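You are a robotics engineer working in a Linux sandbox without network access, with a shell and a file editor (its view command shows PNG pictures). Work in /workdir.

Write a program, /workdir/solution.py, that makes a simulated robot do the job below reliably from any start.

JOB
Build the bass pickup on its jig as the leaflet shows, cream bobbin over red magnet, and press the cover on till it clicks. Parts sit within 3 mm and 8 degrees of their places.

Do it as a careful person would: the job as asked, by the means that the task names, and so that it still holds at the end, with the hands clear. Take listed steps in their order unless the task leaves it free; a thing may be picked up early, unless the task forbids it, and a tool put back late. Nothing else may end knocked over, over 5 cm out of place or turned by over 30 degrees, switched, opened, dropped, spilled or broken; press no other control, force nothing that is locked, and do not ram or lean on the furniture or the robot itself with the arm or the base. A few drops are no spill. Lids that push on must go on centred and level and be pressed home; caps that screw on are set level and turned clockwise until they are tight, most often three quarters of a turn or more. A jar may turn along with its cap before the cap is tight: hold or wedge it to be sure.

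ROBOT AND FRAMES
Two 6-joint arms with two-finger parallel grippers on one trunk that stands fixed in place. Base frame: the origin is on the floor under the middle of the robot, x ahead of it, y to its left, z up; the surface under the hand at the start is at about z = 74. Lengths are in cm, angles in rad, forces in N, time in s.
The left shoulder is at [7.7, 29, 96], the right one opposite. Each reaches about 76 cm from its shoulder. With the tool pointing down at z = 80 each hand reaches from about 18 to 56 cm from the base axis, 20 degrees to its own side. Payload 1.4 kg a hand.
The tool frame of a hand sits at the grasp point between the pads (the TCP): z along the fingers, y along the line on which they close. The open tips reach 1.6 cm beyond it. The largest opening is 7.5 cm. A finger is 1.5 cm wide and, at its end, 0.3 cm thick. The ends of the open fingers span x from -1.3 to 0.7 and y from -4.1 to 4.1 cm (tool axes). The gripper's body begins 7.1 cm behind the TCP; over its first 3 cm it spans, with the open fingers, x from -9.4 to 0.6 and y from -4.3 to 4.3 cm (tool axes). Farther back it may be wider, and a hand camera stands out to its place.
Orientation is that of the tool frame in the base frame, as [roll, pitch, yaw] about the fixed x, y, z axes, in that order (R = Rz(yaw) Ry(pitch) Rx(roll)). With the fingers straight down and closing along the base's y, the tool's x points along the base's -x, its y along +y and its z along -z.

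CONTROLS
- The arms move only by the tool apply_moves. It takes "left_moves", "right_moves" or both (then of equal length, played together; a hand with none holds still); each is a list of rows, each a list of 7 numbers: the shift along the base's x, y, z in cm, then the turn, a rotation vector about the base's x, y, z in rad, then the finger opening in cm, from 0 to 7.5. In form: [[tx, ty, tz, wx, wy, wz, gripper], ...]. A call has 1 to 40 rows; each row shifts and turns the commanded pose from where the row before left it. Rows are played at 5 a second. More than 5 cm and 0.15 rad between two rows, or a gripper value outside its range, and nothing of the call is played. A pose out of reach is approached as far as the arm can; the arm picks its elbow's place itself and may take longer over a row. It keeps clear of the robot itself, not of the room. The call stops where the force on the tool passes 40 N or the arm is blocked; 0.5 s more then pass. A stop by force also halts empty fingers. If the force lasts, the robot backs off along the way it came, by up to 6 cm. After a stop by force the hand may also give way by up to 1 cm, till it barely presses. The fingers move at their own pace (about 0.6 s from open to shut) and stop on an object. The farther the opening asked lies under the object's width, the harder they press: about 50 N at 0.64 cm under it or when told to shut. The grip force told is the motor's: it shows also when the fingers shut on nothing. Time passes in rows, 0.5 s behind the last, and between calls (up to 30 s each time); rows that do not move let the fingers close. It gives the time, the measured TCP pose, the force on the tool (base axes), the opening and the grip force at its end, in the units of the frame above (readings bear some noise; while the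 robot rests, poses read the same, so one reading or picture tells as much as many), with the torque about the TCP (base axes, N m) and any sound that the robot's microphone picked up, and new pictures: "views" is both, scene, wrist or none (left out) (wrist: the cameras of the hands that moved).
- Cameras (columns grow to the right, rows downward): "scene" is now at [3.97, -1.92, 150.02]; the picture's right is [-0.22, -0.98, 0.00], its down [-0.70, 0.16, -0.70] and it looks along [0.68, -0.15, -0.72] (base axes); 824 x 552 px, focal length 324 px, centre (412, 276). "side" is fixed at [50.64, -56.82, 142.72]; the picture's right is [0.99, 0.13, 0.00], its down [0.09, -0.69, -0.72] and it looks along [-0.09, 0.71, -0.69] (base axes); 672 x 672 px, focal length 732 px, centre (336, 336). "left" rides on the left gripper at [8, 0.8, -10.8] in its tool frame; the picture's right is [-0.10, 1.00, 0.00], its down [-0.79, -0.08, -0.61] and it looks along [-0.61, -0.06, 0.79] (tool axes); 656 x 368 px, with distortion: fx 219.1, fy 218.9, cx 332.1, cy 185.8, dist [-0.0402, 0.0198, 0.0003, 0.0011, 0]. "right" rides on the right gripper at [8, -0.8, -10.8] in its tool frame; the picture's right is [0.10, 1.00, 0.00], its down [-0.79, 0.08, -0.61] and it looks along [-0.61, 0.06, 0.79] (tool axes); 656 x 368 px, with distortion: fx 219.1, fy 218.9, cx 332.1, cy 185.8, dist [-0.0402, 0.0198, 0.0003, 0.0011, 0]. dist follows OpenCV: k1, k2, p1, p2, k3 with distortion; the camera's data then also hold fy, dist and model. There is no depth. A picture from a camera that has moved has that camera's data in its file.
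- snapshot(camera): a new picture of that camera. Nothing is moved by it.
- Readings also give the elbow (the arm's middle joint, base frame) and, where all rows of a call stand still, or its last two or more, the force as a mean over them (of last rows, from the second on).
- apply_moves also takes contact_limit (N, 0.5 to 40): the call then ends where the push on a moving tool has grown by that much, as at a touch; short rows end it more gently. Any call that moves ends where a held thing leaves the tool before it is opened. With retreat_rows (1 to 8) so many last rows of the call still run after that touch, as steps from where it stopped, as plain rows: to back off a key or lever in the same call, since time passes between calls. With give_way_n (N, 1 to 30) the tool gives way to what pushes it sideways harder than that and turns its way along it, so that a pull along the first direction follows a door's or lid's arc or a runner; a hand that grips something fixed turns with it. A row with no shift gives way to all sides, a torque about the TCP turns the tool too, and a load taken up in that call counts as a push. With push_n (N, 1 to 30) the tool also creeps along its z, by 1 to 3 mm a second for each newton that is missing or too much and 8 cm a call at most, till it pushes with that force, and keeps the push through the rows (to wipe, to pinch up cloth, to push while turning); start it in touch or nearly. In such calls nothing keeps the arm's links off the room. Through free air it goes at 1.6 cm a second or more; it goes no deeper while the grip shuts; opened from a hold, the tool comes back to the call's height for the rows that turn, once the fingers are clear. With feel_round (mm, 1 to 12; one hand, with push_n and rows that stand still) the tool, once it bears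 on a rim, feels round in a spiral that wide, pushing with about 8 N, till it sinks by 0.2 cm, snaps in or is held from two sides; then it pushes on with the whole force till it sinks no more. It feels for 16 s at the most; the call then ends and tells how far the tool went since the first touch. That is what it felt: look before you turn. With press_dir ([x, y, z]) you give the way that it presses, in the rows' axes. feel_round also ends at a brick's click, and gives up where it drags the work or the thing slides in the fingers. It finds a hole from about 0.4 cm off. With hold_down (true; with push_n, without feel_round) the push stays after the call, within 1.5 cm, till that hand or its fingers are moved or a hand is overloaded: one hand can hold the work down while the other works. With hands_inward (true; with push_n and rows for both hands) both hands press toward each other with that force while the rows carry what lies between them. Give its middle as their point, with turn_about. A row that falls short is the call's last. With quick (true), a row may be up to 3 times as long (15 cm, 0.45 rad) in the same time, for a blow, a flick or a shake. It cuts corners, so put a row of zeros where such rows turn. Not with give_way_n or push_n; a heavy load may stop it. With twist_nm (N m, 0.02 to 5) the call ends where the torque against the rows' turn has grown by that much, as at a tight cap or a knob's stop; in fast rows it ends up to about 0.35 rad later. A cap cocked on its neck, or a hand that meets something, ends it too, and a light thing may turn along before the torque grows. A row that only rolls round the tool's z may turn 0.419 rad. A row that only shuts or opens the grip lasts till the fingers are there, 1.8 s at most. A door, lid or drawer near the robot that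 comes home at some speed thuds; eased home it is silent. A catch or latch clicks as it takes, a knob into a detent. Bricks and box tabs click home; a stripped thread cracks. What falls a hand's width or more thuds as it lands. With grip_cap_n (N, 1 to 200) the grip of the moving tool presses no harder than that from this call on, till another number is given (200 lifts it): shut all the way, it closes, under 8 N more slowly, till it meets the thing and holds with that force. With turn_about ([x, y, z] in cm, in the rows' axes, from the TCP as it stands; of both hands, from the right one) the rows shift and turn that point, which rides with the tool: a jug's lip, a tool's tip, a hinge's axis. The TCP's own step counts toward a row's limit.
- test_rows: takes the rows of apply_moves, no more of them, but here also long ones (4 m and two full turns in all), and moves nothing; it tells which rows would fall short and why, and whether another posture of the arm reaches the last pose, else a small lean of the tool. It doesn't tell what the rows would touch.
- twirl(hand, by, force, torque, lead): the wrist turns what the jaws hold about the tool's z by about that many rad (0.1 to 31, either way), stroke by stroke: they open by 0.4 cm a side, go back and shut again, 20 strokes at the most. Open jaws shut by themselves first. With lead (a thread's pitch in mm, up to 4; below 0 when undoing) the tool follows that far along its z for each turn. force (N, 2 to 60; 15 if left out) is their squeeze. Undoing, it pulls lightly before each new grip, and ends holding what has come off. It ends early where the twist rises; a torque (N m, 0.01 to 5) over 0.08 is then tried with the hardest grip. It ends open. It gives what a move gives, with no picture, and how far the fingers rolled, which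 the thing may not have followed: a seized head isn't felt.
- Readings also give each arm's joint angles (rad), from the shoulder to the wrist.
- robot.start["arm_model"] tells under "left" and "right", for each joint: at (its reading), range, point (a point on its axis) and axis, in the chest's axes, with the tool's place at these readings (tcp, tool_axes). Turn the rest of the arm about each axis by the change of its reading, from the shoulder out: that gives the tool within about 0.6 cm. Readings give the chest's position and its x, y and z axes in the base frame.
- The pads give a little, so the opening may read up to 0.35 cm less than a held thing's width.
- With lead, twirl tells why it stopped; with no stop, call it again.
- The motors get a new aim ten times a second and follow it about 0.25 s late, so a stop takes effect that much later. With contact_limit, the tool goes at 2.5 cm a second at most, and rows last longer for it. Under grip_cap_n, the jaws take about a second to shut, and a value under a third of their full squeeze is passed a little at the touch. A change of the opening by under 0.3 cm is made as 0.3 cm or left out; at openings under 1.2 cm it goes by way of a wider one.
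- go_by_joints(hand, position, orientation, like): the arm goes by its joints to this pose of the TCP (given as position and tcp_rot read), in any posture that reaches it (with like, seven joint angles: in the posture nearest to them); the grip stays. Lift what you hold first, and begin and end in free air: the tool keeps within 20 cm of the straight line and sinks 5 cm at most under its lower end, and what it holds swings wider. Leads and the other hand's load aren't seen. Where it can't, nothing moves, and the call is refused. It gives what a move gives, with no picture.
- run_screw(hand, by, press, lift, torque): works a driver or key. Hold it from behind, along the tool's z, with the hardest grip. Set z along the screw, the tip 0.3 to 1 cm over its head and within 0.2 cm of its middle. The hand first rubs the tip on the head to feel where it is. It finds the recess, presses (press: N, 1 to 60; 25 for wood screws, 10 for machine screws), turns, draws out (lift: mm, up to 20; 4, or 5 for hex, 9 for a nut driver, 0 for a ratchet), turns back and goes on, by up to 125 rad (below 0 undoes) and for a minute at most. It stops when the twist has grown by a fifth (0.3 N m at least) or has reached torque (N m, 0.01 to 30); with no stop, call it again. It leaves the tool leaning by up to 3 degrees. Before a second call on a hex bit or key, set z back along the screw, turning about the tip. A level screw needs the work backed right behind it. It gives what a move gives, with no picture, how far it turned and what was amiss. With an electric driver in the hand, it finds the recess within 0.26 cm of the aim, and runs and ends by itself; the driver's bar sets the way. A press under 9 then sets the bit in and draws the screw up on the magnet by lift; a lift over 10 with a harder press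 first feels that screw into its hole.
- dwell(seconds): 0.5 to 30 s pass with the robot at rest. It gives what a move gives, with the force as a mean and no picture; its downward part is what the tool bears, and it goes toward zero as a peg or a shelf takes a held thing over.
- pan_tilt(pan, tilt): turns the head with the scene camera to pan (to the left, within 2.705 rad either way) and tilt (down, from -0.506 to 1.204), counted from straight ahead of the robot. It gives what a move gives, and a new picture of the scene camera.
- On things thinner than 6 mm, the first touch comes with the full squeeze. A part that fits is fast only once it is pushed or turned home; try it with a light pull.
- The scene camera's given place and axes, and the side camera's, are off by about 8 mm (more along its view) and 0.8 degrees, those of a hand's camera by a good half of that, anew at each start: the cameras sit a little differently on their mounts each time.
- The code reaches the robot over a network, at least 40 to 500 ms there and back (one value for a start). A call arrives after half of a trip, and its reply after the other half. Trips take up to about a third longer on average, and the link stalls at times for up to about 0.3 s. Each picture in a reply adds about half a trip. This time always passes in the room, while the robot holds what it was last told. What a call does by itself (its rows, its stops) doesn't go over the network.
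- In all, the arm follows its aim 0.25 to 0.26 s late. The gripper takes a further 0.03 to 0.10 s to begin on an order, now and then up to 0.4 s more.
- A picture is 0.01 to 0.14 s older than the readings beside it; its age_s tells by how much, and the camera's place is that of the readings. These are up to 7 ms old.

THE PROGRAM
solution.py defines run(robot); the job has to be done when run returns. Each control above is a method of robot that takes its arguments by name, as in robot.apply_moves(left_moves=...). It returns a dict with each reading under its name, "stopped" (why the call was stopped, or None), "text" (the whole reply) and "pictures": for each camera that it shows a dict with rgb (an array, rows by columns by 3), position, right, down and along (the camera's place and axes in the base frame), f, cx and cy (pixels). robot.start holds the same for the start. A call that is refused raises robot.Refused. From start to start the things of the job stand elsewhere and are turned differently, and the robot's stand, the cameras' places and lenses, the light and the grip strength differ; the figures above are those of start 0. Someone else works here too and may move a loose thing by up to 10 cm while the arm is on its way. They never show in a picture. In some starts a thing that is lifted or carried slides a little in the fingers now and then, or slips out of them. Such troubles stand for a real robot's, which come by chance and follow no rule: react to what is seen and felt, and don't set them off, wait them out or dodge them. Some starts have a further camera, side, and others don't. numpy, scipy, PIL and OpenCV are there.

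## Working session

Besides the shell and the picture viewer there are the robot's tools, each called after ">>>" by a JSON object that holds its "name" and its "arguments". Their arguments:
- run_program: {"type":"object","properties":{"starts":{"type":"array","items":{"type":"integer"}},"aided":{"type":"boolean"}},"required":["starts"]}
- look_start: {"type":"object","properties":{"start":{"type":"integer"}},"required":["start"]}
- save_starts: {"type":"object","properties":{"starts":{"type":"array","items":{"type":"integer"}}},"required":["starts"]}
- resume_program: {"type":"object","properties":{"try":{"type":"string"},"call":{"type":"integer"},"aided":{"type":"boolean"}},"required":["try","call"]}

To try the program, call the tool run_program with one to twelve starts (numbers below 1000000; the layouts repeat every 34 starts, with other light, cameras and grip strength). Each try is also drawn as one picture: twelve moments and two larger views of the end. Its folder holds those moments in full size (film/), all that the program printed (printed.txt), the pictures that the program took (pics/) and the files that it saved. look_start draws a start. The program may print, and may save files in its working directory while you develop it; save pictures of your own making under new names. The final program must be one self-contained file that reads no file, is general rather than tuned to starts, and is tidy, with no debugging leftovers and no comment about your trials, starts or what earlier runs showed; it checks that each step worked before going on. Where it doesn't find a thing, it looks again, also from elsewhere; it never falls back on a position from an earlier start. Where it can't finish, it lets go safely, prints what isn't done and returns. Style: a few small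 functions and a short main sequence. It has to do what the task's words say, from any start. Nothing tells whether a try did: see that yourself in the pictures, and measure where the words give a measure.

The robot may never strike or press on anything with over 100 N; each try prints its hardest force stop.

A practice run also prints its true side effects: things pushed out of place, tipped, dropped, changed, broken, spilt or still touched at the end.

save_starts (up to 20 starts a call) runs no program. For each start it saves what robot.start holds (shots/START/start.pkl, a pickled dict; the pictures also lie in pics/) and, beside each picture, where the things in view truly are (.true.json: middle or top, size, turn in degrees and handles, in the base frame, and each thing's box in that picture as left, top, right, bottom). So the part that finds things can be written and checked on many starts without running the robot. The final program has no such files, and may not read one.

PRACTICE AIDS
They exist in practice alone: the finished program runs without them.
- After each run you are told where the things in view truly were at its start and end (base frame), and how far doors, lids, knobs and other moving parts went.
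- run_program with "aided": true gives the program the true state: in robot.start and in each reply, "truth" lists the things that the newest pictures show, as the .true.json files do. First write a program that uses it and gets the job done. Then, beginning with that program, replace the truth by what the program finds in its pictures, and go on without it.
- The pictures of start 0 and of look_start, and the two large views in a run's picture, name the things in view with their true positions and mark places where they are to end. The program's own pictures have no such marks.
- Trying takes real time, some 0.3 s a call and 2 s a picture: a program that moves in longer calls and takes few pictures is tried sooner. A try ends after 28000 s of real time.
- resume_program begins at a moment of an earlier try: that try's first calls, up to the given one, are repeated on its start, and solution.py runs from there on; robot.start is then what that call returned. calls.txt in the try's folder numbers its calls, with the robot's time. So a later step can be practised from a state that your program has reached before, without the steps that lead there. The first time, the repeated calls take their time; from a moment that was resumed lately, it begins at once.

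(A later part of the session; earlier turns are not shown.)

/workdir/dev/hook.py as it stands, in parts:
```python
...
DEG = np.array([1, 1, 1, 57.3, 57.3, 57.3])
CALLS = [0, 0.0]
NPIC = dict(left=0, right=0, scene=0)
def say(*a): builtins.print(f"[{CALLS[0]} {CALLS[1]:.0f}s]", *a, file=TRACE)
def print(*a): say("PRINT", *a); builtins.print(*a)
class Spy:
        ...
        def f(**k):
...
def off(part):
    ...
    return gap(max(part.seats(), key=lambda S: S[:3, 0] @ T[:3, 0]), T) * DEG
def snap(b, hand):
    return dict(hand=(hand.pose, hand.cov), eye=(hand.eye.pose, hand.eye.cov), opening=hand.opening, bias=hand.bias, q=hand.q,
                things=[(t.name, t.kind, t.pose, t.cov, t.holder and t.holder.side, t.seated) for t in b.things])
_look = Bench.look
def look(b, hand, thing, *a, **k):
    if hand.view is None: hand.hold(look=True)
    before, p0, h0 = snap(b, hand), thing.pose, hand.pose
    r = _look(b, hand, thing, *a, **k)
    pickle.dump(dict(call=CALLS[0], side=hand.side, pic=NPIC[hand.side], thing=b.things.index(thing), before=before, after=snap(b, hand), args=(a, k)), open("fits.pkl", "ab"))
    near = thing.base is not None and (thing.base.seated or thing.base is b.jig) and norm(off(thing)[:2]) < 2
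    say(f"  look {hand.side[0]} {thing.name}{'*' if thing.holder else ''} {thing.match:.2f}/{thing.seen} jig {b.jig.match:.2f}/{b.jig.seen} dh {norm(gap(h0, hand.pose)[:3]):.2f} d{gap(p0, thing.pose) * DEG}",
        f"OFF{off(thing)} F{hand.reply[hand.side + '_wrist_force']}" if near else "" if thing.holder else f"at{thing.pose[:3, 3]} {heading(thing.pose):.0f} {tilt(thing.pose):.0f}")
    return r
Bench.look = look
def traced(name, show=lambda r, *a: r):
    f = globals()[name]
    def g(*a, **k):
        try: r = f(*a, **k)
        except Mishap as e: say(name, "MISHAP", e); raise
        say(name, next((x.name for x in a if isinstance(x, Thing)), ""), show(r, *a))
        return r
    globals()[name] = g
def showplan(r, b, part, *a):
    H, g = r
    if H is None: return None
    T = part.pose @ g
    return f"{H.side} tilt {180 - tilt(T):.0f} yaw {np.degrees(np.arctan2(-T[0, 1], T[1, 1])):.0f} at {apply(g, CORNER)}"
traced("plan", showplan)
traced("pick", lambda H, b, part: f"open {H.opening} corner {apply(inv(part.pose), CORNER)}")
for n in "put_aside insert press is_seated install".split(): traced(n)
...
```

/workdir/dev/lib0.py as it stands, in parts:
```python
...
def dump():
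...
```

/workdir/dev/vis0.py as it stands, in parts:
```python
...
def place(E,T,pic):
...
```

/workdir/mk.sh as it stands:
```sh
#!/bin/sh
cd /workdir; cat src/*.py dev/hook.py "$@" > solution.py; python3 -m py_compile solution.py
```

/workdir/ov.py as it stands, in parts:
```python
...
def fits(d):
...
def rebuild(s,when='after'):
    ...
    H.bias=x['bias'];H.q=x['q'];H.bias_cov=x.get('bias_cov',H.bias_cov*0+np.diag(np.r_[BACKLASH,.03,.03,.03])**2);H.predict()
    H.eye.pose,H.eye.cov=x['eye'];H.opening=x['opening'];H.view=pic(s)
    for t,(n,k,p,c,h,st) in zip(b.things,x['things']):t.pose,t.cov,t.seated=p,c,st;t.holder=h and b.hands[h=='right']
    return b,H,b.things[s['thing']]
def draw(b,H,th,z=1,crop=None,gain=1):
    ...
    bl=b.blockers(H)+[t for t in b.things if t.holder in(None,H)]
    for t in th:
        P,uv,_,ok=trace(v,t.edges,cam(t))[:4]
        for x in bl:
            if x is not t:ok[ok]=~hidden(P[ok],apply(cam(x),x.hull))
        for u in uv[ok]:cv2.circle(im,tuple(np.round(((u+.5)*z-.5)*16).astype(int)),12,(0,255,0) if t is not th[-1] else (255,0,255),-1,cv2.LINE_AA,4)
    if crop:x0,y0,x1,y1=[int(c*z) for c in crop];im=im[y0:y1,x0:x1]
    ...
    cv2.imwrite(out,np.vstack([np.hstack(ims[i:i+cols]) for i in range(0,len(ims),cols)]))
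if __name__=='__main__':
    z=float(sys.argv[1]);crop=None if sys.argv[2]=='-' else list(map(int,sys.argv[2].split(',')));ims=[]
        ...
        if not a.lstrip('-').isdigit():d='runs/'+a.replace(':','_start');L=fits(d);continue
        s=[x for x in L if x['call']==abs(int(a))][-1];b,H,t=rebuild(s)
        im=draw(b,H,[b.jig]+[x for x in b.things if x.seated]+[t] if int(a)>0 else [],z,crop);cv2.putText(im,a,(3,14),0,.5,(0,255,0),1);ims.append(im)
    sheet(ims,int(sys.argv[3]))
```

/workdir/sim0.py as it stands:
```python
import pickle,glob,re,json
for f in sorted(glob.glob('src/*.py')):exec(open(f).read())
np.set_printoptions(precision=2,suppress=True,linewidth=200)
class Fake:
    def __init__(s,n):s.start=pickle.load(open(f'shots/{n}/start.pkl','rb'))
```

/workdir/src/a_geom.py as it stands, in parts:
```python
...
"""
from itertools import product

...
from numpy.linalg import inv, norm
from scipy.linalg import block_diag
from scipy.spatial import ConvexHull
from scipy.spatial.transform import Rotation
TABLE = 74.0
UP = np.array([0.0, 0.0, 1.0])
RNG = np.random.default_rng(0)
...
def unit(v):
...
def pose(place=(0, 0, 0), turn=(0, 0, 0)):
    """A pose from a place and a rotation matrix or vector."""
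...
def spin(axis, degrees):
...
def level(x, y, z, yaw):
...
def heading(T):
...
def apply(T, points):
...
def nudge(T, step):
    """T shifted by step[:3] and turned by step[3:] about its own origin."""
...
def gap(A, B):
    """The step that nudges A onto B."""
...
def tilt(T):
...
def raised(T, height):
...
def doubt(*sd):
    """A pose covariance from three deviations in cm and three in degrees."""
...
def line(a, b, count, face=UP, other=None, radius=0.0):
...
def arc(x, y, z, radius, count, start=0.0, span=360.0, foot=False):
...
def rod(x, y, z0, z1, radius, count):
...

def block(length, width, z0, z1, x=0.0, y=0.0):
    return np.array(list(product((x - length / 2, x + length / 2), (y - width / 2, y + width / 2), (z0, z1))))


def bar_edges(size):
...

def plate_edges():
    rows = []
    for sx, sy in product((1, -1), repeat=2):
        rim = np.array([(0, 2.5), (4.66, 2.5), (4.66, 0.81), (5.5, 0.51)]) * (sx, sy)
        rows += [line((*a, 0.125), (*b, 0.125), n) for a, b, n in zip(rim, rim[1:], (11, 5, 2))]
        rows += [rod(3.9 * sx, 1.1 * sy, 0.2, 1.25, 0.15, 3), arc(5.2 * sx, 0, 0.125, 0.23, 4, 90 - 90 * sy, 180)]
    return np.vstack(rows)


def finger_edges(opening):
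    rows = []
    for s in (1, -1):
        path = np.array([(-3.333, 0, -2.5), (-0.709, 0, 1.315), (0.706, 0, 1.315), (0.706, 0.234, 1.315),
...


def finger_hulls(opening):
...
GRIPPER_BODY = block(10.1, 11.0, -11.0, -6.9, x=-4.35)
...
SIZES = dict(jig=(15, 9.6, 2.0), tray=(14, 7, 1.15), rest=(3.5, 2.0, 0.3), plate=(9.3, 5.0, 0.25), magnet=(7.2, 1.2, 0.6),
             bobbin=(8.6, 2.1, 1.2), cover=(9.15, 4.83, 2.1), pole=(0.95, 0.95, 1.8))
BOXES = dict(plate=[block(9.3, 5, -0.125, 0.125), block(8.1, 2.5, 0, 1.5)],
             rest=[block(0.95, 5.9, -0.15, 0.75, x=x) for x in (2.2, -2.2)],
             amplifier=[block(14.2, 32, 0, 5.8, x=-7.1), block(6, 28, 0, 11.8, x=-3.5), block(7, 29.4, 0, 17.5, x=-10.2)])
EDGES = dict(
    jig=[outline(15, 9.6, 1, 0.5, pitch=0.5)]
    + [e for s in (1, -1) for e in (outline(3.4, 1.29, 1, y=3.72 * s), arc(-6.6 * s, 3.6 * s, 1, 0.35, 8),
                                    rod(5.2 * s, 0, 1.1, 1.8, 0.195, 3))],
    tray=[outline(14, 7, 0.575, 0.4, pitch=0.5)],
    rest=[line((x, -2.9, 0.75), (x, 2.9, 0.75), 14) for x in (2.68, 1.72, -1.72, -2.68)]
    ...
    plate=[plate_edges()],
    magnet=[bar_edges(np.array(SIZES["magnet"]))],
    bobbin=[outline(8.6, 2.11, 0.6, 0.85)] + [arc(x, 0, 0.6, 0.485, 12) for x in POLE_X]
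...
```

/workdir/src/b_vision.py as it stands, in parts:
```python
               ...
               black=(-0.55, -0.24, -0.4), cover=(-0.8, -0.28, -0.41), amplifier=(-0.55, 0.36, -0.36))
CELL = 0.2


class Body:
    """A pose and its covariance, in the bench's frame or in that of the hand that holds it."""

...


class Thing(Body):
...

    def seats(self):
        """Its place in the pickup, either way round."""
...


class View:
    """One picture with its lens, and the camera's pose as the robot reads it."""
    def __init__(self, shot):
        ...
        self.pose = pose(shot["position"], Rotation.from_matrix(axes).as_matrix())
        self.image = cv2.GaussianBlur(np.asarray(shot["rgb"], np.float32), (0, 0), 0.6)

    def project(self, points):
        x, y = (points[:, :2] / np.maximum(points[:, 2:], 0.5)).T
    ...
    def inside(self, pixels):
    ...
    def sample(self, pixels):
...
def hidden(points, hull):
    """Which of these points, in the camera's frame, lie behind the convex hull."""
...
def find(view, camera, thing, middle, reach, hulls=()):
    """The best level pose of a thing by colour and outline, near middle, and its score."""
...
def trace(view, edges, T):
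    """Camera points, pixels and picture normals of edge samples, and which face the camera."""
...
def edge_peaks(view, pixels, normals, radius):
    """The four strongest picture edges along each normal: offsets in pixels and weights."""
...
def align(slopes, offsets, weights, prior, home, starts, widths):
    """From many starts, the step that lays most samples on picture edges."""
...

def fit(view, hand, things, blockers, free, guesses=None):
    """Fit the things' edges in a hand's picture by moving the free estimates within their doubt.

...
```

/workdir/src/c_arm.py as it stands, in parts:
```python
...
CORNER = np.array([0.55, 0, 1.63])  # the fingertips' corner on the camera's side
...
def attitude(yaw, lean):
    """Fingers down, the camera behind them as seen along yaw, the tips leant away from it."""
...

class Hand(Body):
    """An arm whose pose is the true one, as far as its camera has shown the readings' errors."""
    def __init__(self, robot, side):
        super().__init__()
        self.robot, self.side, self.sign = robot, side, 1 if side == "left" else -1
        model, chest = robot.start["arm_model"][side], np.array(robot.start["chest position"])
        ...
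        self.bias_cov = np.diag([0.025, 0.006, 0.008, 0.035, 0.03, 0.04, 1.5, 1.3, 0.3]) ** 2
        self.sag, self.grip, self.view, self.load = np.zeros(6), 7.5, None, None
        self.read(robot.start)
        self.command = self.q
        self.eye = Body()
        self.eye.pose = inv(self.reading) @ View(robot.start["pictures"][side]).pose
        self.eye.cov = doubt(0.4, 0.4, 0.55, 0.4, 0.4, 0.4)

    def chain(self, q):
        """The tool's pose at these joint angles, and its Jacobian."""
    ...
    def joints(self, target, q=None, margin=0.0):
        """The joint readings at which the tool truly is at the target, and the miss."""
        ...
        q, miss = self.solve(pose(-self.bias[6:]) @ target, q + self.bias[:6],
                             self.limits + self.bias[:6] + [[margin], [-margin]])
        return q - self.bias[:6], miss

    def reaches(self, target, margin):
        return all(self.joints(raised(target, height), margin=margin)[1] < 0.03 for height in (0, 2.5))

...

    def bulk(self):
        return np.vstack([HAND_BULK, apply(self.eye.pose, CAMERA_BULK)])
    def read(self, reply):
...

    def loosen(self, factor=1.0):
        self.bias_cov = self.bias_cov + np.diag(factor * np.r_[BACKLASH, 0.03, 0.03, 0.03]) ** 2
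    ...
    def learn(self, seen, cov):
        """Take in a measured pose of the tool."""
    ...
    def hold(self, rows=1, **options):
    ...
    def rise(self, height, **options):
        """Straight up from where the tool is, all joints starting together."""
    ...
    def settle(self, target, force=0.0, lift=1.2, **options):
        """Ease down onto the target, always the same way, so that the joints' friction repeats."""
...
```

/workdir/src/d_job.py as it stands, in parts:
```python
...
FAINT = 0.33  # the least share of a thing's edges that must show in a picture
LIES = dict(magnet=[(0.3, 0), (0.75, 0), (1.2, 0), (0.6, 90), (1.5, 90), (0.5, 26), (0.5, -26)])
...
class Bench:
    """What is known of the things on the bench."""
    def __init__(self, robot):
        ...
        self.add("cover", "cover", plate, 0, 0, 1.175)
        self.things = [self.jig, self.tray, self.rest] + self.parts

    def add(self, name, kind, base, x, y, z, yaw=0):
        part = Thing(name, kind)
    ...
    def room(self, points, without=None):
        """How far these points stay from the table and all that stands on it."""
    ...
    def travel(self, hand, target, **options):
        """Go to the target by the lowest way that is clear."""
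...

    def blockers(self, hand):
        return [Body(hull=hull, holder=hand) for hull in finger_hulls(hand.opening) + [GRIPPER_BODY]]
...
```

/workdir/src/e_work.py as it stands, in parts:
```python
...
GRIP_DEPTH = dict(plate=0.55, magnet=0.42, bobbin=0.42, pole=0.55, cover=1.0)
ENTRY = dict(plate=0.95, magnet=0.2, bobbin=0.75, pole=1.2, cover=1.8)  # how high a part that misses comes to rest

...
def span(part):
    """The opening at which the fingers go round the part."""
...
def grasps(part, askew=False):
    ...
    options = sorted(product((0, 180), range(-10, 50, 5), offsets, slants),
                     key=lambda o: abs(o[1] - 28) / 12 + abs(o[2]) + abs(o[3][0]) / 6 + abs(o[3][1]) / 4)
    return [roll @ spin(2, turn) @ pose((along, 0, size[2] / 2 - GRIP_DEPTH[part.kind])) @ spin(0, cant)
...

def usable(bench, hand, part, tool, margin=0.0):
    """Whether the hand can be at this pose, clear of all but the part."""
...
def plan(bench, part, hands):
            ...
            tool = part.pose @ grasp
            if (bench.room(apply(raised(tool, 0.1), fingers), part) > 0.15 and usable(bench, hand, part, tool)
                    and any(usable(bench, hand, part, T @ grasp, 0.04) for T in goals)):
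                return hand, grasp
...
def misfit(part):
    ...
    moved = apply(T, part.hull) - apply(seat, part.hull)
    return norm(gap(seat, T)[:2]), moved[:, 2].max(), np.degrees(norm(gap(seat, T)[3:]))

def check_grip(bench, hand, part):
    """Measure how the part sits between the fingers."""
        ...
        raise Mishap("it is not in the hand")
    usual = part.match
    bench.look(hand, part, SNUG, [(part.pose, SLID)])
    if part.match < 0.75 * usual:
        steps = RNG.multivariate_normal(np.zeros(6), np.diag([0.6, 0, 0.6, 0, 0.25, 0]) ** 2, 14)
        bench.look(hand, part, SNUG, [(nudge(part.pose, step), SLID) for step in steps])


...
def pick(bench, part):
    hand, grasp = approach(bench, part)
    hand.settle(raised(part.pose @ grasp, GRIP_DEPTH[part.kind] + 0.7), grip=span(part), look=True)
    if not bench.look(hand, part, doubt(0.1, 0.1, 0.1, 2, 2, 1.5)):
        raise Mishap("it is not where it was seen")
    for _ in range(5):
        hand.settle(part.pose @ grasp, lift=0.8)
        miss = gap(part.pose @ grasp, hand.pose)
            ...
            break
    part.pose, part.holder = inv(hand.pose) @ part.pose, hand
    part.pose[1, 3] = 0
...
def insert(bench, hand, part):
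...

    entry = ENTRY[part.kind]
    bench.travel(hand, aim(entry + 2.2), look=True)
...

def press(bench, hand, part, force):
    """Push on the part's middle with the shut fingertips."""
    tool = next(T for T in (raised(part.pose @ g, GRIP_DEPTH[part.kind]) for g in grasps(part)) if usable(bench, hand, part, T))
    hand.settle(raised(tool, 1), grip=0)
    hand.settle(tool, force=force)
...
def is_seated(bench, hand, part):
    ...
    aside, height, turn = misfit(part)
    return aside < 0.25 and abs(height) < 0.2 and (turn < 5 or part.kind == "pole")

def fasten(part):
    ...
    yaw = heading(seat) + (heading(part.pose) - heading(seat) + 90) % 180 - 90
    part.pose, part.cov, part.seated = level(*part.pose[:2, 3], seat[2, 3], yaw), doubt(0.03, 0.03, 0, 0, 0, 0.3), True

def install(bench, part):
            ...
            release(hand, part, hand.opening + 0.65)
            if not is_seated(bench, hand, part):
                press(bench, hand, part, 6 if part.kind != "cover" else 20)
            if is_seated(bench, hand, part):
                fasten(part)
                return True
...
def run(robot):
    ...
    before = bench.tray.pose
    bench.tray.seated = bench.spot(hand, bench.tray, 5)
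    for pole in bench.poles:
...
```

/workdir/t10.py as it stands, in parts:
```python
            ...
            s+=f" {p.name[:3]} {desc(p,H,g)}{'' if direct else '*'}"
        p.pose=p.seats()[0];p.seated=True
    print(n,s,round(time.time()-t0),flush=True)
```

View /workdir/m0.png

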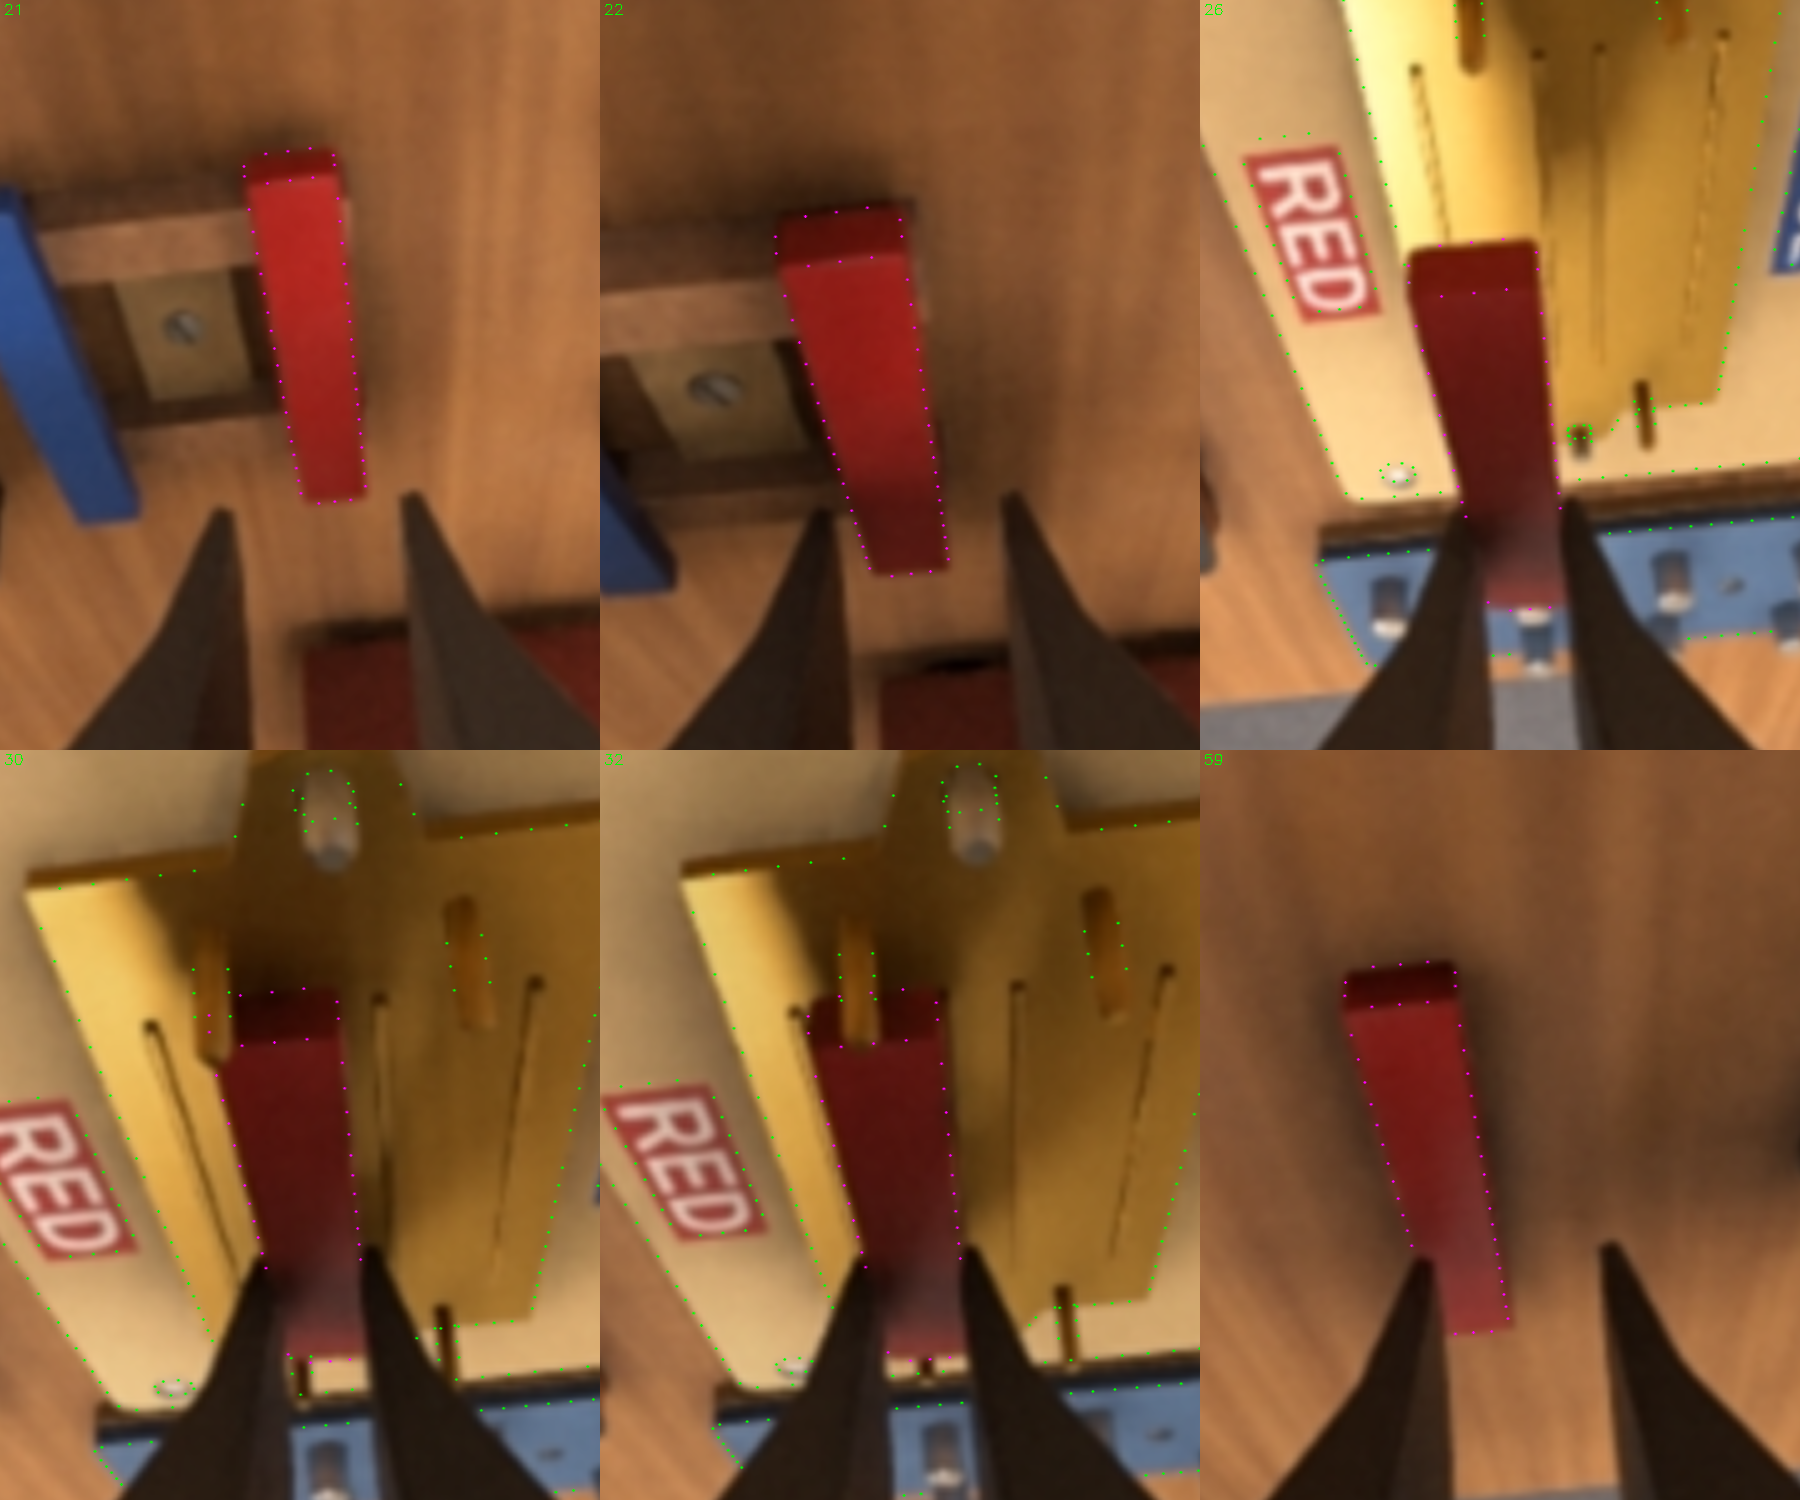

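```bash
cd /workdir; cat > t16.py <<'E'
exec(open('ov.py').read().split("if __name__")[0])
def resid(b,H,t):
    cam=lambda t:inv(H.eye.pose)@(np.eye(4) if t.holder is H else inv(H.pose))@t.pose
    P,uv,n,ok=trace(H.view,t.edges,cam(t))[:4]
    for x in b.blockers(H)+[x for x in b.things if x.holder in(None,H)]:
        if x is not t:ok[ok]=~hidden(P[ok],apply(cam(x),x.hull))
    if ok.sum()<2:return np.zeros((0,5))
    uv,n=uv[ok],n[ok];o,w=edge_peaks(H.view,uv,n,3)
    k=(w*np.exp(-.5*(o/.8)**2)).argmax(1);o,w=o[np.arange(len(k)),k],w[np.arange(len(k)),k]
    A=H.view.sample((uv+(o[:,None]+2)*n)[None])[0].mean(1);B=H.view.sample((uv+(o[:,None]-2)*n)[None])[0].mean(1)
    return np.c_[o,w,(A-B)/(A+B),np.nonzero(ok)[0],P[ok][:,2]][(w>.3)&(abs(o)<1.2)]
if __name__=='__main__':
  for gam in(1,1.6,2.2):
    for d in sorted(glob.glob('runs/011_*')):
        R=[]
        for s in fits(d)[::2]:
            b,H,t=rebuild(s)
            if gam!=1:
                raw=np.array(Image.open(sorted(glob.glob(f"{d}/pics/*_{s['side']}.png"))[s['pic']]).convert('RGB'),np.float32)
                H.view.image=cv2.GaussianBlur(160*(raw/160)**gam,(0,0),.6)
            r=fit(H.view,H,[b.jig],b.blockers(H)+[x for x in b.things if x.holder in(None,H)],[H])
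            if b.jig.seen>100 and b.jig.match>.6:H.pose=r[H][0];R.append(resid(b,H,b.jig))
        R=np.vstack(R)
        print(gam,d[5:],len(R),'sd',R[:,0].std().round(3),'by contrast',np.array([np.mean((R[:,0]*np.sign(R[:,2]))[(abs(R[:,2])>a)&(abs(R[:,2])<c)]) for a,c in((0,.1),(.1,.2),(.2,.35),(.35,1))]))
E
python3 t16.py 2>/dev/null
```

```text
1 011_start18 2172 sd 0.269 by contrast [ 0.12  0.1  -0.   -0.05]
1 011_start5 557 sd 0.229 by contrast [0.03 0.06 0.01 0.05]
1 011_start8 1527 sd 0.247 by contrast [0.1  0.06 0.01 0.01]
1.6 011_start18 2167 sd 0.276 by contrast [0.08 0.17 0.1  0.03]
1.6 011_start5 560 sd 0.243 by contrast [-0.02  0.1   0.05  0.06]
1.6 011_start8 1524 sd 0.257 by contrast [0.06 0.11 0.08 0.05]
2.2 011_start18 2152 sd 0.288 by contrast [0.08 0.18 0.16 0.08]
2.2 011_start5 560 sd 0.257 by contrast [0.01 0.04 0.09 0.09]
2.2 011_start8 1530 sd 0.279 by contrast [0.07 0.14 0.08 0.09]
```

```bash
cd /workdir; python3 - <<'E'
p='src/a_geom.py';s=open(p).read()
a=s.index('def plate_edges');b=s.index('def finger_edges')
s=s[:a]+'''def plate_edges():
    rows = []
    for sx, sy in product((1, -1), repeat=2):
        rim = np.array([(0, 2.5, 0), (4.66, 2.5, 0), (4.66, 0.81, 0), (5.5, 0.51, 0), (5.73, 0, 0)]) * (sx, sy, 1)
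        for a, b, count in zip(rim, rim[1:], (11, 5, 2, 1)):
            out = sx * sy * unit(np.cross(UP, b - a))
            rows += [line(a + 0.125 * UP, b + 0.125 * UP, count), line(a - 0.125 * UP, b - 0.125 * UP, count, out)]
        rows += [rod(3.9 * sx, 1.1 * sy, 0.2, 1.25, 0.15, 3), arc(5.2 * sx, 0, 0.125, 0.23, 4, 90 - 90 * sy, 180)]
    return np.vstack(rows)


'''+s[b:]
s=s.replace("magnet=[bar_edges(np.array(SIZES[\"magnet\"]))]","magnet=[bar_edges(np.array([7.16, 1.16, 0.57]))]")
open(p,'w').write(s)

p='src/b_vision.py';s=open(p).read()
a=s.index('def fit(view')
s=s[:a]+'''def fit(view, T, cov, edges, hulls, guess=None):
    """Fit edges that have the pose T in the camera's frame, moving it within cov about its origin.

    Hulls are pairs of corners in the camera's frame and the samples that they cannot hide.
    Returns the new pose, its covariance, and how well each sample lies on an edge (nan: unseen).
    """
    def linearise(x):
        points, pixels, normals, seen = trace(view, edges, nudge(T, x))
        for hull, own in hulls:
            test = seen & ~own
            seen[test] = ~hidden(points[test], hull)
        moves = np.stack([trace(view, edges, nudge(T, x + d))[1] - pixels for d in 1e-5 * np.eye(6)], -1) / 1e-5
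        return pixels, normals, seen, moves

    x, spread = np.zeros(6), cov + 1e-9 * np.eye(6)
    prior, matches = inv(spread), np.full(len(edges), np.nan)
    for _ in range(0 if guess is None else 3):
        pixels, _, _, moves = linearise(x)
        aims = trace(view, edges, guess)[1]
        use = view.inside(aims)
        A, b, trust = moves[use].reshape(-1, 6), (aims - pixels)[use].ravel(), 0.25 / max(use.sum(), 1)
        spread = inv(trust * A.T @ A + prior)
        x = x + spread @ (trust * A.T @ b - prior @ x)
    for scale, tries, widths in ((1, 80, (3, 3, 2, 2, 1.4, 1, 0.8)), (0.35, 30, (1.5, 1.2, 1, 0.8, 0.7)),
                                 (0, 1, (0.9, 0.7, 0.6, 0.5)), (0, 1, (0.6, 0.5, 0.5))):
        pixels, normals, seen, moves = linearise(x)
        if seen.sum() < 5:
            return T, cov, matches
        slopes = np.einsum("ni,nid->nd", normals[seen], moves[seen])
        starts = scale * RNG.standard_normal((tries, 6)) @ np.linalg.cholesky(spread).T
        starts[0] = 0
        radius = np.clip(2.5 * (starts @ slopes.T).std(), 3, 16)
        step, result, match = align(slopes, *edge_peaks(view, pixels[seen], normals[seen], radius),
                                    prior, -x, starts, widths)
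        x = x + step
    matches[seen] = match
    return nudge(T, x), result, matches
'''
open(p,'w').write(s)
E
echo
```

```text
(no output)
```

```bash
cd /workdir; python3 - <<'E'
p='src/a_geom.py';s=open(p).read()
s=s.replace('''def block(length''','''def carried(T, edges):
    return np.c_[apply(T, edges[:, :3]), (edges[:, 3:12].reshape(-1, 3) @ T[:3, :3].T).reshape(-1, 9), edges[:, 12]]


def block(length''')
open(p,'w').write(s)
p='src/b_vision.py';s=open(p).read()
a=s.index('def fit(view')
s=s[:a]+'''def fit(view, edges, place, start, cov, guess=None):
    """Move a pose within its covariance till the edges, which place(pose) puts before the camera, fit the picture.

    A guess is a rough pose of the edges in the camera's frame.
    """
    def linearise(x):
        _, pixels, normals, seen = trace(view, edges, place(nudge(start, x)))
        moves = [trace(view, edges, place(nudge(start, x + d)))[1] - pixels for d in 1e-5 * np.eye(6)]
        return pixels, normals, seen, np.stack(moves, -1) / 1e-5

    x, spread = np.zeros(6), cov + 1e-9 * np.eye(6)
    prior = inv(spread)
    for _ in range(0 if guess is None else 3):
        pixels, _, _, moves = linearise(x)
        aims = trace(view, edges, guess)[1]
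        use = view.inside(aims)
        A, b, trust = moves[use].reshape(-1, 6), (aims - pixels)[use].ravel(), 0.25 / max(use.sum(), 1)
        spread = inv(trust * A.T @ A + prior)
        x = x + spread @ (trust * A.T @ b - prior @ x)
    for scale, tries, widths in ((1, 80, (3, 3, 2, 2, 1.4, 1, 0.8)), (0.35, 30, (1.5, 1.2, 1, 0.8, 0.7)),
                                 (0, 1, (0.9, 0.7, 0.6, 0.5)), (0, 1, (0.6, 0.5, 0.5))):
        pixels, normals, seen, moves = linearise(x)
        if seen.sum() < 8:
            return Fit(0.0, 0, start, cov)
        slopes = np.einsum("ni,nid->nd", normals[seen], moves[seen])
        starts = scale * RNG.standard_normal((tries, 6)) @ np.linalg.cholesky(spread).T
        starts[0] = 0
        radius = np.clip(2.5 * (starts @ slopes.T).std(), 3, 16)
        step, result, match = align(slopes, *edge_peaks(view, pixels[seen], normals[seen], radius),
                                    prior, -x, starts, widths)
        x = x + step
    return Fit(match.mean(), len(match), nudge(start, x), result)
'''
a=s.index('class Body');b=s.index('    def seats')
s=s[:a]+'''Fit = namedtuple("Fit", "match seen pose cov")  # match: the share of the seen samples that lie on picture edges


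class Thing:
    """Something on the bench. While a hand holds it, its pose is in that hand's frame."""

    def __init__(self, name, kind):
        self.name, self.kind, self.size = name, kind, np.array(SIZES[kind], float)
        self.edges, self.hull = np.vstack(EDGES[kind]), block(*self.size[:2], -self.size[2] / 2, self.size[2] / 2)
        self.boxes = BOXES.get(kind, [self.hull])
        self.pose, self.holder, self.match = np.eye(4), None, 0.0
        self.base, self.offset, self.fixed = None, None, False

'''+s[b:]
s=s.replace("CELL = 0.2\n\n\nFit","CELL = 0.2\nFit")
open(p,'w').write(s)
p='src/a_geom.py';s=open(p).read()
s=s.replace("from itertools import product","from collections import namedtuple\nfrom itertools import product").replace("from scipy.linalg import block_diag\n","")
open(p,'w').write(s)

p='src/c_arm.py';s=open(p).read()
s=s.replace("class Hand(Body):","class Hand:").replace("        super().__init__()\n","")
a=s.index("        self.eye = Body()");b=s.index("    def chain")
s=s[:a]+'''        self.eye = inv(self.reading) @ View(robot.start["pictures"][side]).pose

'''+s[b:]
s=s.replace("self.eye.pose","self.eye").replace("self.sag, self.grip, self.view, self.load = np.zeros(6), 7.5, None, None","self.sag, self.grip, self.view = np.zeros(6), 7.5, None")
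s=s.replace("self.limits + self.bias[:6] + [[margin], [-margin]])","self.limits + self.bias[:6] + np.outer((1, -1), margin))")
s=s.replace('''    def reaches(self, target, margin):
        return all(self.joints(raised(target, height), margin=margin)[1] < 0.03 for height in (0, 2.5))''','''    def reaches(self, target, margin):
        return self.joints(target, margin=margin)[1] < 0.03 and self.joints(raised(target, 2.5))[1] < 0.3''')
s+='''
    def ease(self, target, within, **options):
        """Settle on the target in free air till the tool is that near to it."""
        for _ in range(4):
            self.settle(target, **options)
            if norm(gap(target, self.pose)[:3] * (0.5, 0.5, 1)) < within:
                break
'''
open(p,'w').write(s)

p='src/d_job.py';s=open(p).read()
s=s.replace("part.seated","part.fixed")
s=s.replace("        self.things = [self.jig, self.tray, self.rest] + self.parts\n","        self.things = [self.jig, self.tray, self.rest] + self.parts\n        self.jig.fixed = True\n")
a=s.index("    def blockers")
s=s[:a]+'''    def hulls(self, hand, things=()):
        """The hand's own hulls and those of the things, in its camera's frame."""
        own = [apply(inv(hand.eye), hull) for hull in finger_hulls(hand.opening) + [GRIPPER_BODY]]
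        return own + [apply(hand.sees(t) @ t.pose, t.hull) for t in things if t.holder in (None, hand)]

    def visible(self, hand, thing, T):
        """The edges of the thing at pose T that nothing else hides."""
        points = apply(hand.sees(thing) @ T, thing.edges[:, :3])
        others = [t for t in self.things if t is not thing]
        return thing.edges[~np.any([hidden(points, hull) for hull in self.hulls(hand, others)], 0)]

    def orient(self, hand, guess=None):
        """Correct the hand's pose by the things that stand fast, in its newest picture."""
        hand.view.used = True
        edges = np.vstack([carried(t.pose, self.visible(hand, t, t.pose)) for t in self.things if t.fixed])
        usual = hand.bias_cov
        for slack, enough in ((1, 25), (5, 60)):
            hand.loosen(slack)
            found = fit(hand.view, edges, lambda T: inv(T @ hand.eye), hand.pose, hand.cov, guess)
            if found.match > 0.45 and found.seen >= enough:
                hand.learn(found.pose, found.cov)
                return True
        hand.bias_cov = usual
        hand.loosen(1)
        return False

    def look(self, hand, thing, cov, others=()):
        """Measure the thing within cov of its pose or else at one of the other pairs of pose and covariance."""
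        if hand.view is None:
            hand.hold(look=True)
        if not hand.view.used:
            self.orient(hand)
        to_camera = hand.sees(thing)
        fits = [fit(hand.view, self.visible(hand, thing, T), lambda P: to_camera @ P, T, C) for T, C in [(thing.pose, cov), *others]]
        best = max(fits, key=lambda found: found.match + 0.04 * (found is fits[0]))
        thing.match = best.match
        if best.match > FAINT:
            thing.pose = best.pose
        return best.match > FAINT

    def search(self, hand, thing, reach):
        """The thing's level pose by its colour in the hand's newest picture, or None."""
        guess, score = find(hand.view, hand.pose @ hand.eye, thing, thing.pose[:3, 3], reach, self.hulls(hand))
        return guess @ spin(2, 180 * (guess[:3, 0] @ thing.pose[:3, 0] < 0)) if score > 0.25 else None

    def spot(self, hand, thing):
        """Look for a part that may have been moved, and may lie at any height or on its side."""
        if thing.kind == "pole":
            return self.look(hand, thing, doubt(0.1, 0.1, 0.03, 1, 1, 0))
        self.orient(hand)
        guess = self.search(hand, thing, 11)
        if guess is None:
            return False
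        sight = guess[:3, 3] - (hand.pose @ hand.eye)[:3, 3]
        cov = doubt(0.4, 0.4, 0.3, *[8 if thing.kind == "magnet" else 1] * 2, 4)
        lies = [(pose(sight * (TABLE + z - guess[2, 3]) / sight[2]) @ guess @ spin(0, roll), cov)
                for z, roll in LIES.get(thing.kind, [])]
        thing.pose = guess
        return self.look(hand, thing, cov, lies)

    def calibrate(self, hand):
        """Find how the camera sits on the hand from the fingers, and the hand's errors from the jig."""
        seen = 0
        for k, (yaw, lean) in enumerate([(-10, 15), (40, 10), (-70, 25)]):
            aim = attitude(yaw * hand.sign, lean)
            self.travel(hand, pose(self.jig.pose[:3, 3] + (-7, 7 * hand.sign, 12)) @ aim)
            hand.hold(look=True)
            if k == 0:
                hand.eye = fit(hand.view, finger_edges(hand.opening), inv, hand.eye, doubt(0.4, 0.4, 0.55, 0.4, 0.4, 0.4)).pose
            guess = self.search(hand, self.jig, 8)
            seen += guess is not None and self.orient(hand, inv(hand.pose @ hand.eye) @ guess @ inv(self.jig.pose))
        return seen
'''
open(p,'w').write(s)
p='src/b_vision.py';s=open(p).read()
s=s.replace("(0, 0), 0.6)\n","(0, 0), 0.6)\n        self.used = False\n")
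open(p,'w').write(s)
p='src/c_arm.py';s=open(p).read()
s=s.replace('''    def bulk(self):''','''    def sees(self, thing):
        """From the frame in which the thing's pose is given to the camera's."""
        return inv(self.eye if thing.holder is self else self.pose @ self.eye)

    def bulk(self):''')
s=s.replace("def loosen(self, factor=1.0)","def loosen(self, factor)")
open(p,'w').write(s)

p='src/e_work.py';s=open(p).read()
s=s.replace("ENTRY = dict(plate=0.95, magnet=0.2, bobbin=0.75, pole=1.2, cover=1.8)  # how high a part that misses comes to rest",
"""# Heights over the seat: where a part is clear of all, where its landing aims, and below which it is in.
LANDING = dict(plate=(1.0, 0.75, 0.7), magnet=(1.35, 0.1, 0.22), bobbin=(0.75, 0.55, 0.58), pole=(1.3, 0.9, 0.9), cover=(2.4, 1.5, 1.4))
EASY = np.array([0.05, 0.05, 0.5, 0.15, 0.05, 0.05])  # how far the joints keep from their limits for fine work""")
s=s.replace('''def usable(bench, hand, part, tool, margin=0.0):''','''def usable(bench, hand, part, tool, margin=0 * EASY):''').replace("T @ grasp, 0.04)","T @ grasp, EASY)")
s=s.replace("abs(o[1] - 28) / 12","abs(o[1] - 32) / 12")
s=s.replace("bench.room(apply(raised(tool, 0.1), fingers), part) > 0.15","bench.room(np.maximum(apply(tool, fingers), (-99, -99, TABLE + 0.2)), part) > 0.1")
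s=s.replace("    usual = part.match\n","    usual = part.match\n")
s=s.replace('''for step in steps])
''','''for step in steps])
''')
s=s.replace('''    hand.settle(raised(part.pose @ grasp, GRIP_DEPTH[part.kind] + 0.7), grip=span(part), look=True)
''','''    hand.ease(raised(part.pose @ grasp, GRIP_DEPTH[part.kind] + 0.8), 0.4, grip=span(part))
''')
a=s.index("    for _ in range(5):\n        hand.settle");b=s.index("    part.pose, part.holder = inv")
s=s[:a]+"    hand.ease(part.pose @ grasp, 0.11, lift=0.8)\n"+s[b:]
a=s.index("    entry = ENTRY");b=s.index("def press")
s=s[:a]+'''    clear, low, home = LANDING[part.kind]
    bench.travel(hand, aim(clear + 2), look=True)
    check_grip(bench, hand, part)
    lead = np.zeros(2)
    for attempt in range(12):
        stray = RNG.normal(0, 0.012 * attempt, 2)
        hand.ease(aim(clear + 0.6, stray + lead), 0.25)
        if attempt == 0:
            hand.hold(look=True)
            check_grip(bench, hand, part)
        hand.settle(aim(low, stray + lead), force=2, lift=clear + 0.5 - low, look=True)
        check_grip(bench, hand, part)
        if part.base is not bench.jig:
            bench.look(hand, part.base, doubt(0.02, 0.02, 0, 0, 0, 0.2))
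        aside, height, _ = misfit(part)
        if norm(aside) < 0.2 and height < home:
            return True
        lead = np.clip(lead - 0.4 * (aside - stray), -0.2, 0.2)
    hand.rise(2)
    return False


'''+s[b:]
s=s.replace("return norm(gap(seat, T)[:2]), moved","return gap(seat, T)[:2], moved").replace("return aside < 0.25","return norm(aside) < 0.25")
s=s.replace("part.pose, part.cov, part.seated = level(*part.pose[:2, 3], seat[2, 3], yaw), doubt(0.03, 0.03, 0, 0, 0, 0.3), True","part.pose, part.fixed = level(*part.pose[:2, 3], seat[2, 3], yaw), True")
s=s.replace("    bench.tray.seated = bench.spot(hand, bench.tray, 5)","    bench.tray.fixed = bench.look(hand, bench.tray, doubt(0.5, 0.5, 0, 0, 0, 3))")
s=s.replace('''            if not is_seated(bench, hand, part):
                press(bench, hand, part, 6 if part.kind != "cover" else 20)
            if is_seated(bench, hand, part):
''','''            if is_seated(bench, hand, part) or press(bench, hand, part, 6 if part.kind != "cover" else 20) or is_seated(bench, hand, part):
''')
s=s.replace("    hand.settle(raised(tool, 1), grip=0)","    hand.ease(raised(tool, 1), 0.3, grip=0)")
open(p,'w').write(s)

p='dev/hook.py';s=open(p).read()
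a=s.index("def snap");b=s.index("def traced")
s=s[:a]+'''def snap(b, hand):
    return dict(eye=hand.eye, opening=hand.opening, bias=hand.bias, bias_cov=hand.bias_cov, q=hand.q, sag=hand.sag,
                things=[(t.name, t.kind, t.pose, t.holder and t.holder.side, t.fixed) for t in b.things])
_fit, LAST = fit, []
def fit(*a): r = _fit(*a); LAST.append(r); return r
_orient, NOTE = Bench.orient, [""]
def orient(b, hand, guess=None):
    before, h0 = snap(b, hand), hand.pose; LAST.clear()
    r = _orient(b, hand, guess)
    NOTE[0] = f"[{' '.join(f'{f.match:.2f}/{f.seen}' for f in LAST)} dh {norm(gap(h0, hand.pose)[:3]):.2f}]"
    pickle.dump(dict(call=CALLS[0], side=hand.side, pic=NPIC[hand.side], thing=0, before=before, after=snap(b, hand)), open("fits.pkl", "ab"))
    if guess is not None: say("  cal", hand.side, NOTE[0], hand.bias[:6] * 1e3, hand.bias[6:])
    return r
_look = Bench.look
def look(b, hand, thing, *a, **k):
    if hand.view is None: hand.hold(look=True)
    if not hand.view.used: b.orient(hand)
    before, p0 = snap(b, hand), thing.pose; LAST.clear()
    r = _look(b, hand, thing, *a, **k)
    pickle.dump(dict(call=CALLS[0], side=hand.side, pic=NPIC[hand.side], thing=b.things.index(thing), before=before, after=snap(b, hand), args=(a, k)), open("fits.pkl", "ab"))
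    if thing.fixed and r: return r
    near = thing.base is not None and thing.base.fixed and norm(off(thing)[:2]) < 2
    d = gap(p0, thing.pose) * DEG
    say(f"  {hand.side[0]} {thing.name}{'*' if thing.holder else ''} {thing.match:.2f}#{[f.match for f in LAST].index(thing.match)} {NOTE[0]} d {norm(d[:3]):.2f}/{norm(d[3:]):.1f}",
        f"OFF{off(thing).round(2)} F{hand.reply[hand.side + '_wrist_force'][2]}" if near else "" if thing.holder else f"at{thing.pose[:3, 3]} {heading(thing.pose):.0f} {tilt(thing.pose):.0f}")
    NOTE[0] = ""
    return r
Bench.look, Bench.orient = look, orient
'''+s[b:]
s=s.replace("at {apply(g, CORNER)}\"","at {apply(g, CORNER)} q {np.degrees(H.joints(T)[0]).round()}\"")
open(p,'w').write(s)

p='ov.py';s=open(p).read()
s=s.replace("H.eye.pose,H.eye.cov=x['eye']","H.eye=x['eye']").replace("for t,(n,k,p,c,h,st) in zip(b.things,x['things']):t.pose,t.cov,t.seated=p,c,st;","for t,(n,k,p,h,st) in zip(b.things,x['things']):t.pose,t.fixed=p,st;")
a=s.index("    cam=lambda");b=s.index("        for u in uv[ok]")
s=s[:a]+'''    for t in th:
        P,uv,_,ok=trace(v,b.visible(H,t,t.pose),H.sees(t)@t.pose)
'''+s[b:]
s=s.replace("s=[x for x in L if x['call']==abs(int(a))][-1];b,H,t=rebuild(s)","S=[x for x in L if x['call']==abs(int(a))];b,H,t=rebuild(S[-1]);t=b.things[max(x['thing'] for x in S)]").replace("[b.jig]+[x for x in b.things if x.seated]+[t]","[x for x in b.things if x.fixed and x is not t]+[t]")
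open(p,'w').write(s)
E
sed -i 's/p.seated=True/p.fixed=True/' t10.py; ./mk.sh; (python3 t10.py 0 > /tmp/a0 &  python3 t10.py 1 > /tmp/a1; wait); sort -n /tmp/a0 /tmp/a1 | cut -c1-200
```

```text
0  pla r30/0.0/90 red l15/1.2/94* blu l30/0.0/-84 cre l30/0.0/-107 bla r35/0.0/77 pol r30/0.0/25 pol r30/0.0/25 pol r30/0.0/25 pol r30/0.0/25 pol r30/0.0/25 pol r30/0.0/25 pol r30/0.0/25 pol r30/0.0/2
1  red l15/0.0/97* blu l40/0.0/-92 cov l45/0.0/-88 1
2  red l30/1.2/85 blu l40/0.0/-92 cov NONE* 2
3  red l15/0.0/94* blu l30/0.0/-90* cov l40/0.0/-83 2
4  red l20/0.0/91* blu l40/0.0/-89 cov NONE* 3
5  red l25/0.0/90 blu l40/0.0/-88 cov l40/0.0/-74 2
6  red r35/0.0/94* blu l40/0.0/-92 cov NONE* 2
7  red l20/0.0/93* blu l15/0.0/95* cov NONE* 6
8  red l25/0.0/90 blu l40/0.0/-90 cov l35/0.0/-69 2
9  red l30/0.0/86 blu l40/-0.6/-91 cov NONE* 2
10  red l25/-1.8/92 blu l30/0.0/-99 cov NONE* 4
11  red r35/1.2/84 blu l25/0.0/-81* cov NONE* 3
12  red l15/0.0/94* blu l40/0.0/-93 cov l45/0.0/-86 2
13  red r30/1.2/88 blu l35/-1.2/-83 cov NONE* 2
14  red l20/0.0/91* blu l40/0.0/-89 cov l45/-1.8/-68 3
15  red l30/0.0/82 blu l40/0.0/-90 cov NONE* 2
16  red l25/0.0/90 blu l5/-0.6/-74* cov NONE* 6
17  red l10/0.0/95* blu l40/0.0/-94 cov NONE* 3
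18  red l30/0.0/87 blu l40/1.2/-90 cov l45/0.0/-76 0
19  red l30/0.0/80 blu l40/0.0/-95 cov NONE* 2
20  red r35/0.0/87* blu l30/0.0/-88 cov l40/0.0/-83 2
21  red l20/0.0/90* blu l40/0.0/-90 cov NONE* 3
22  red l30/0.0/-97 blu l40/0.0/-92 cov NONE* 2
23  red l20/0.0/90* blu l35/-1.2/-88 cov NONE* 3
24  red l15/-1.8/96* blu l40/0.0/-93 cov NONE* 3
25  red l20/0.0/92* blu l40/0.0/-90 cov NONE* 4
26  red l20/0.0/90* blu l10/0.6/-78* cov NONE* 4
27  red l30/0.0/89 blu l40/0.0/-90 cov NONE* 2
28  red l15/0.0/93* blu l36/0.0/-83* cov NONE* 5
29  red l15/-1.8/96* blu l30/0.0/-88* cov NONE* 3
30  red l30/0.0/-82 blu l30/0.0/89 cov l45/0.0/-59 1
31  red l30/1.2/82 blu l40/1.8/-93 cov NONE* 2
32  red l30/0.0/77 blu l40/0.0/-90 cov NONE* 2
33  red l30/-1.2/89 blu l30/0.0/-85 cov NONE* 3
```

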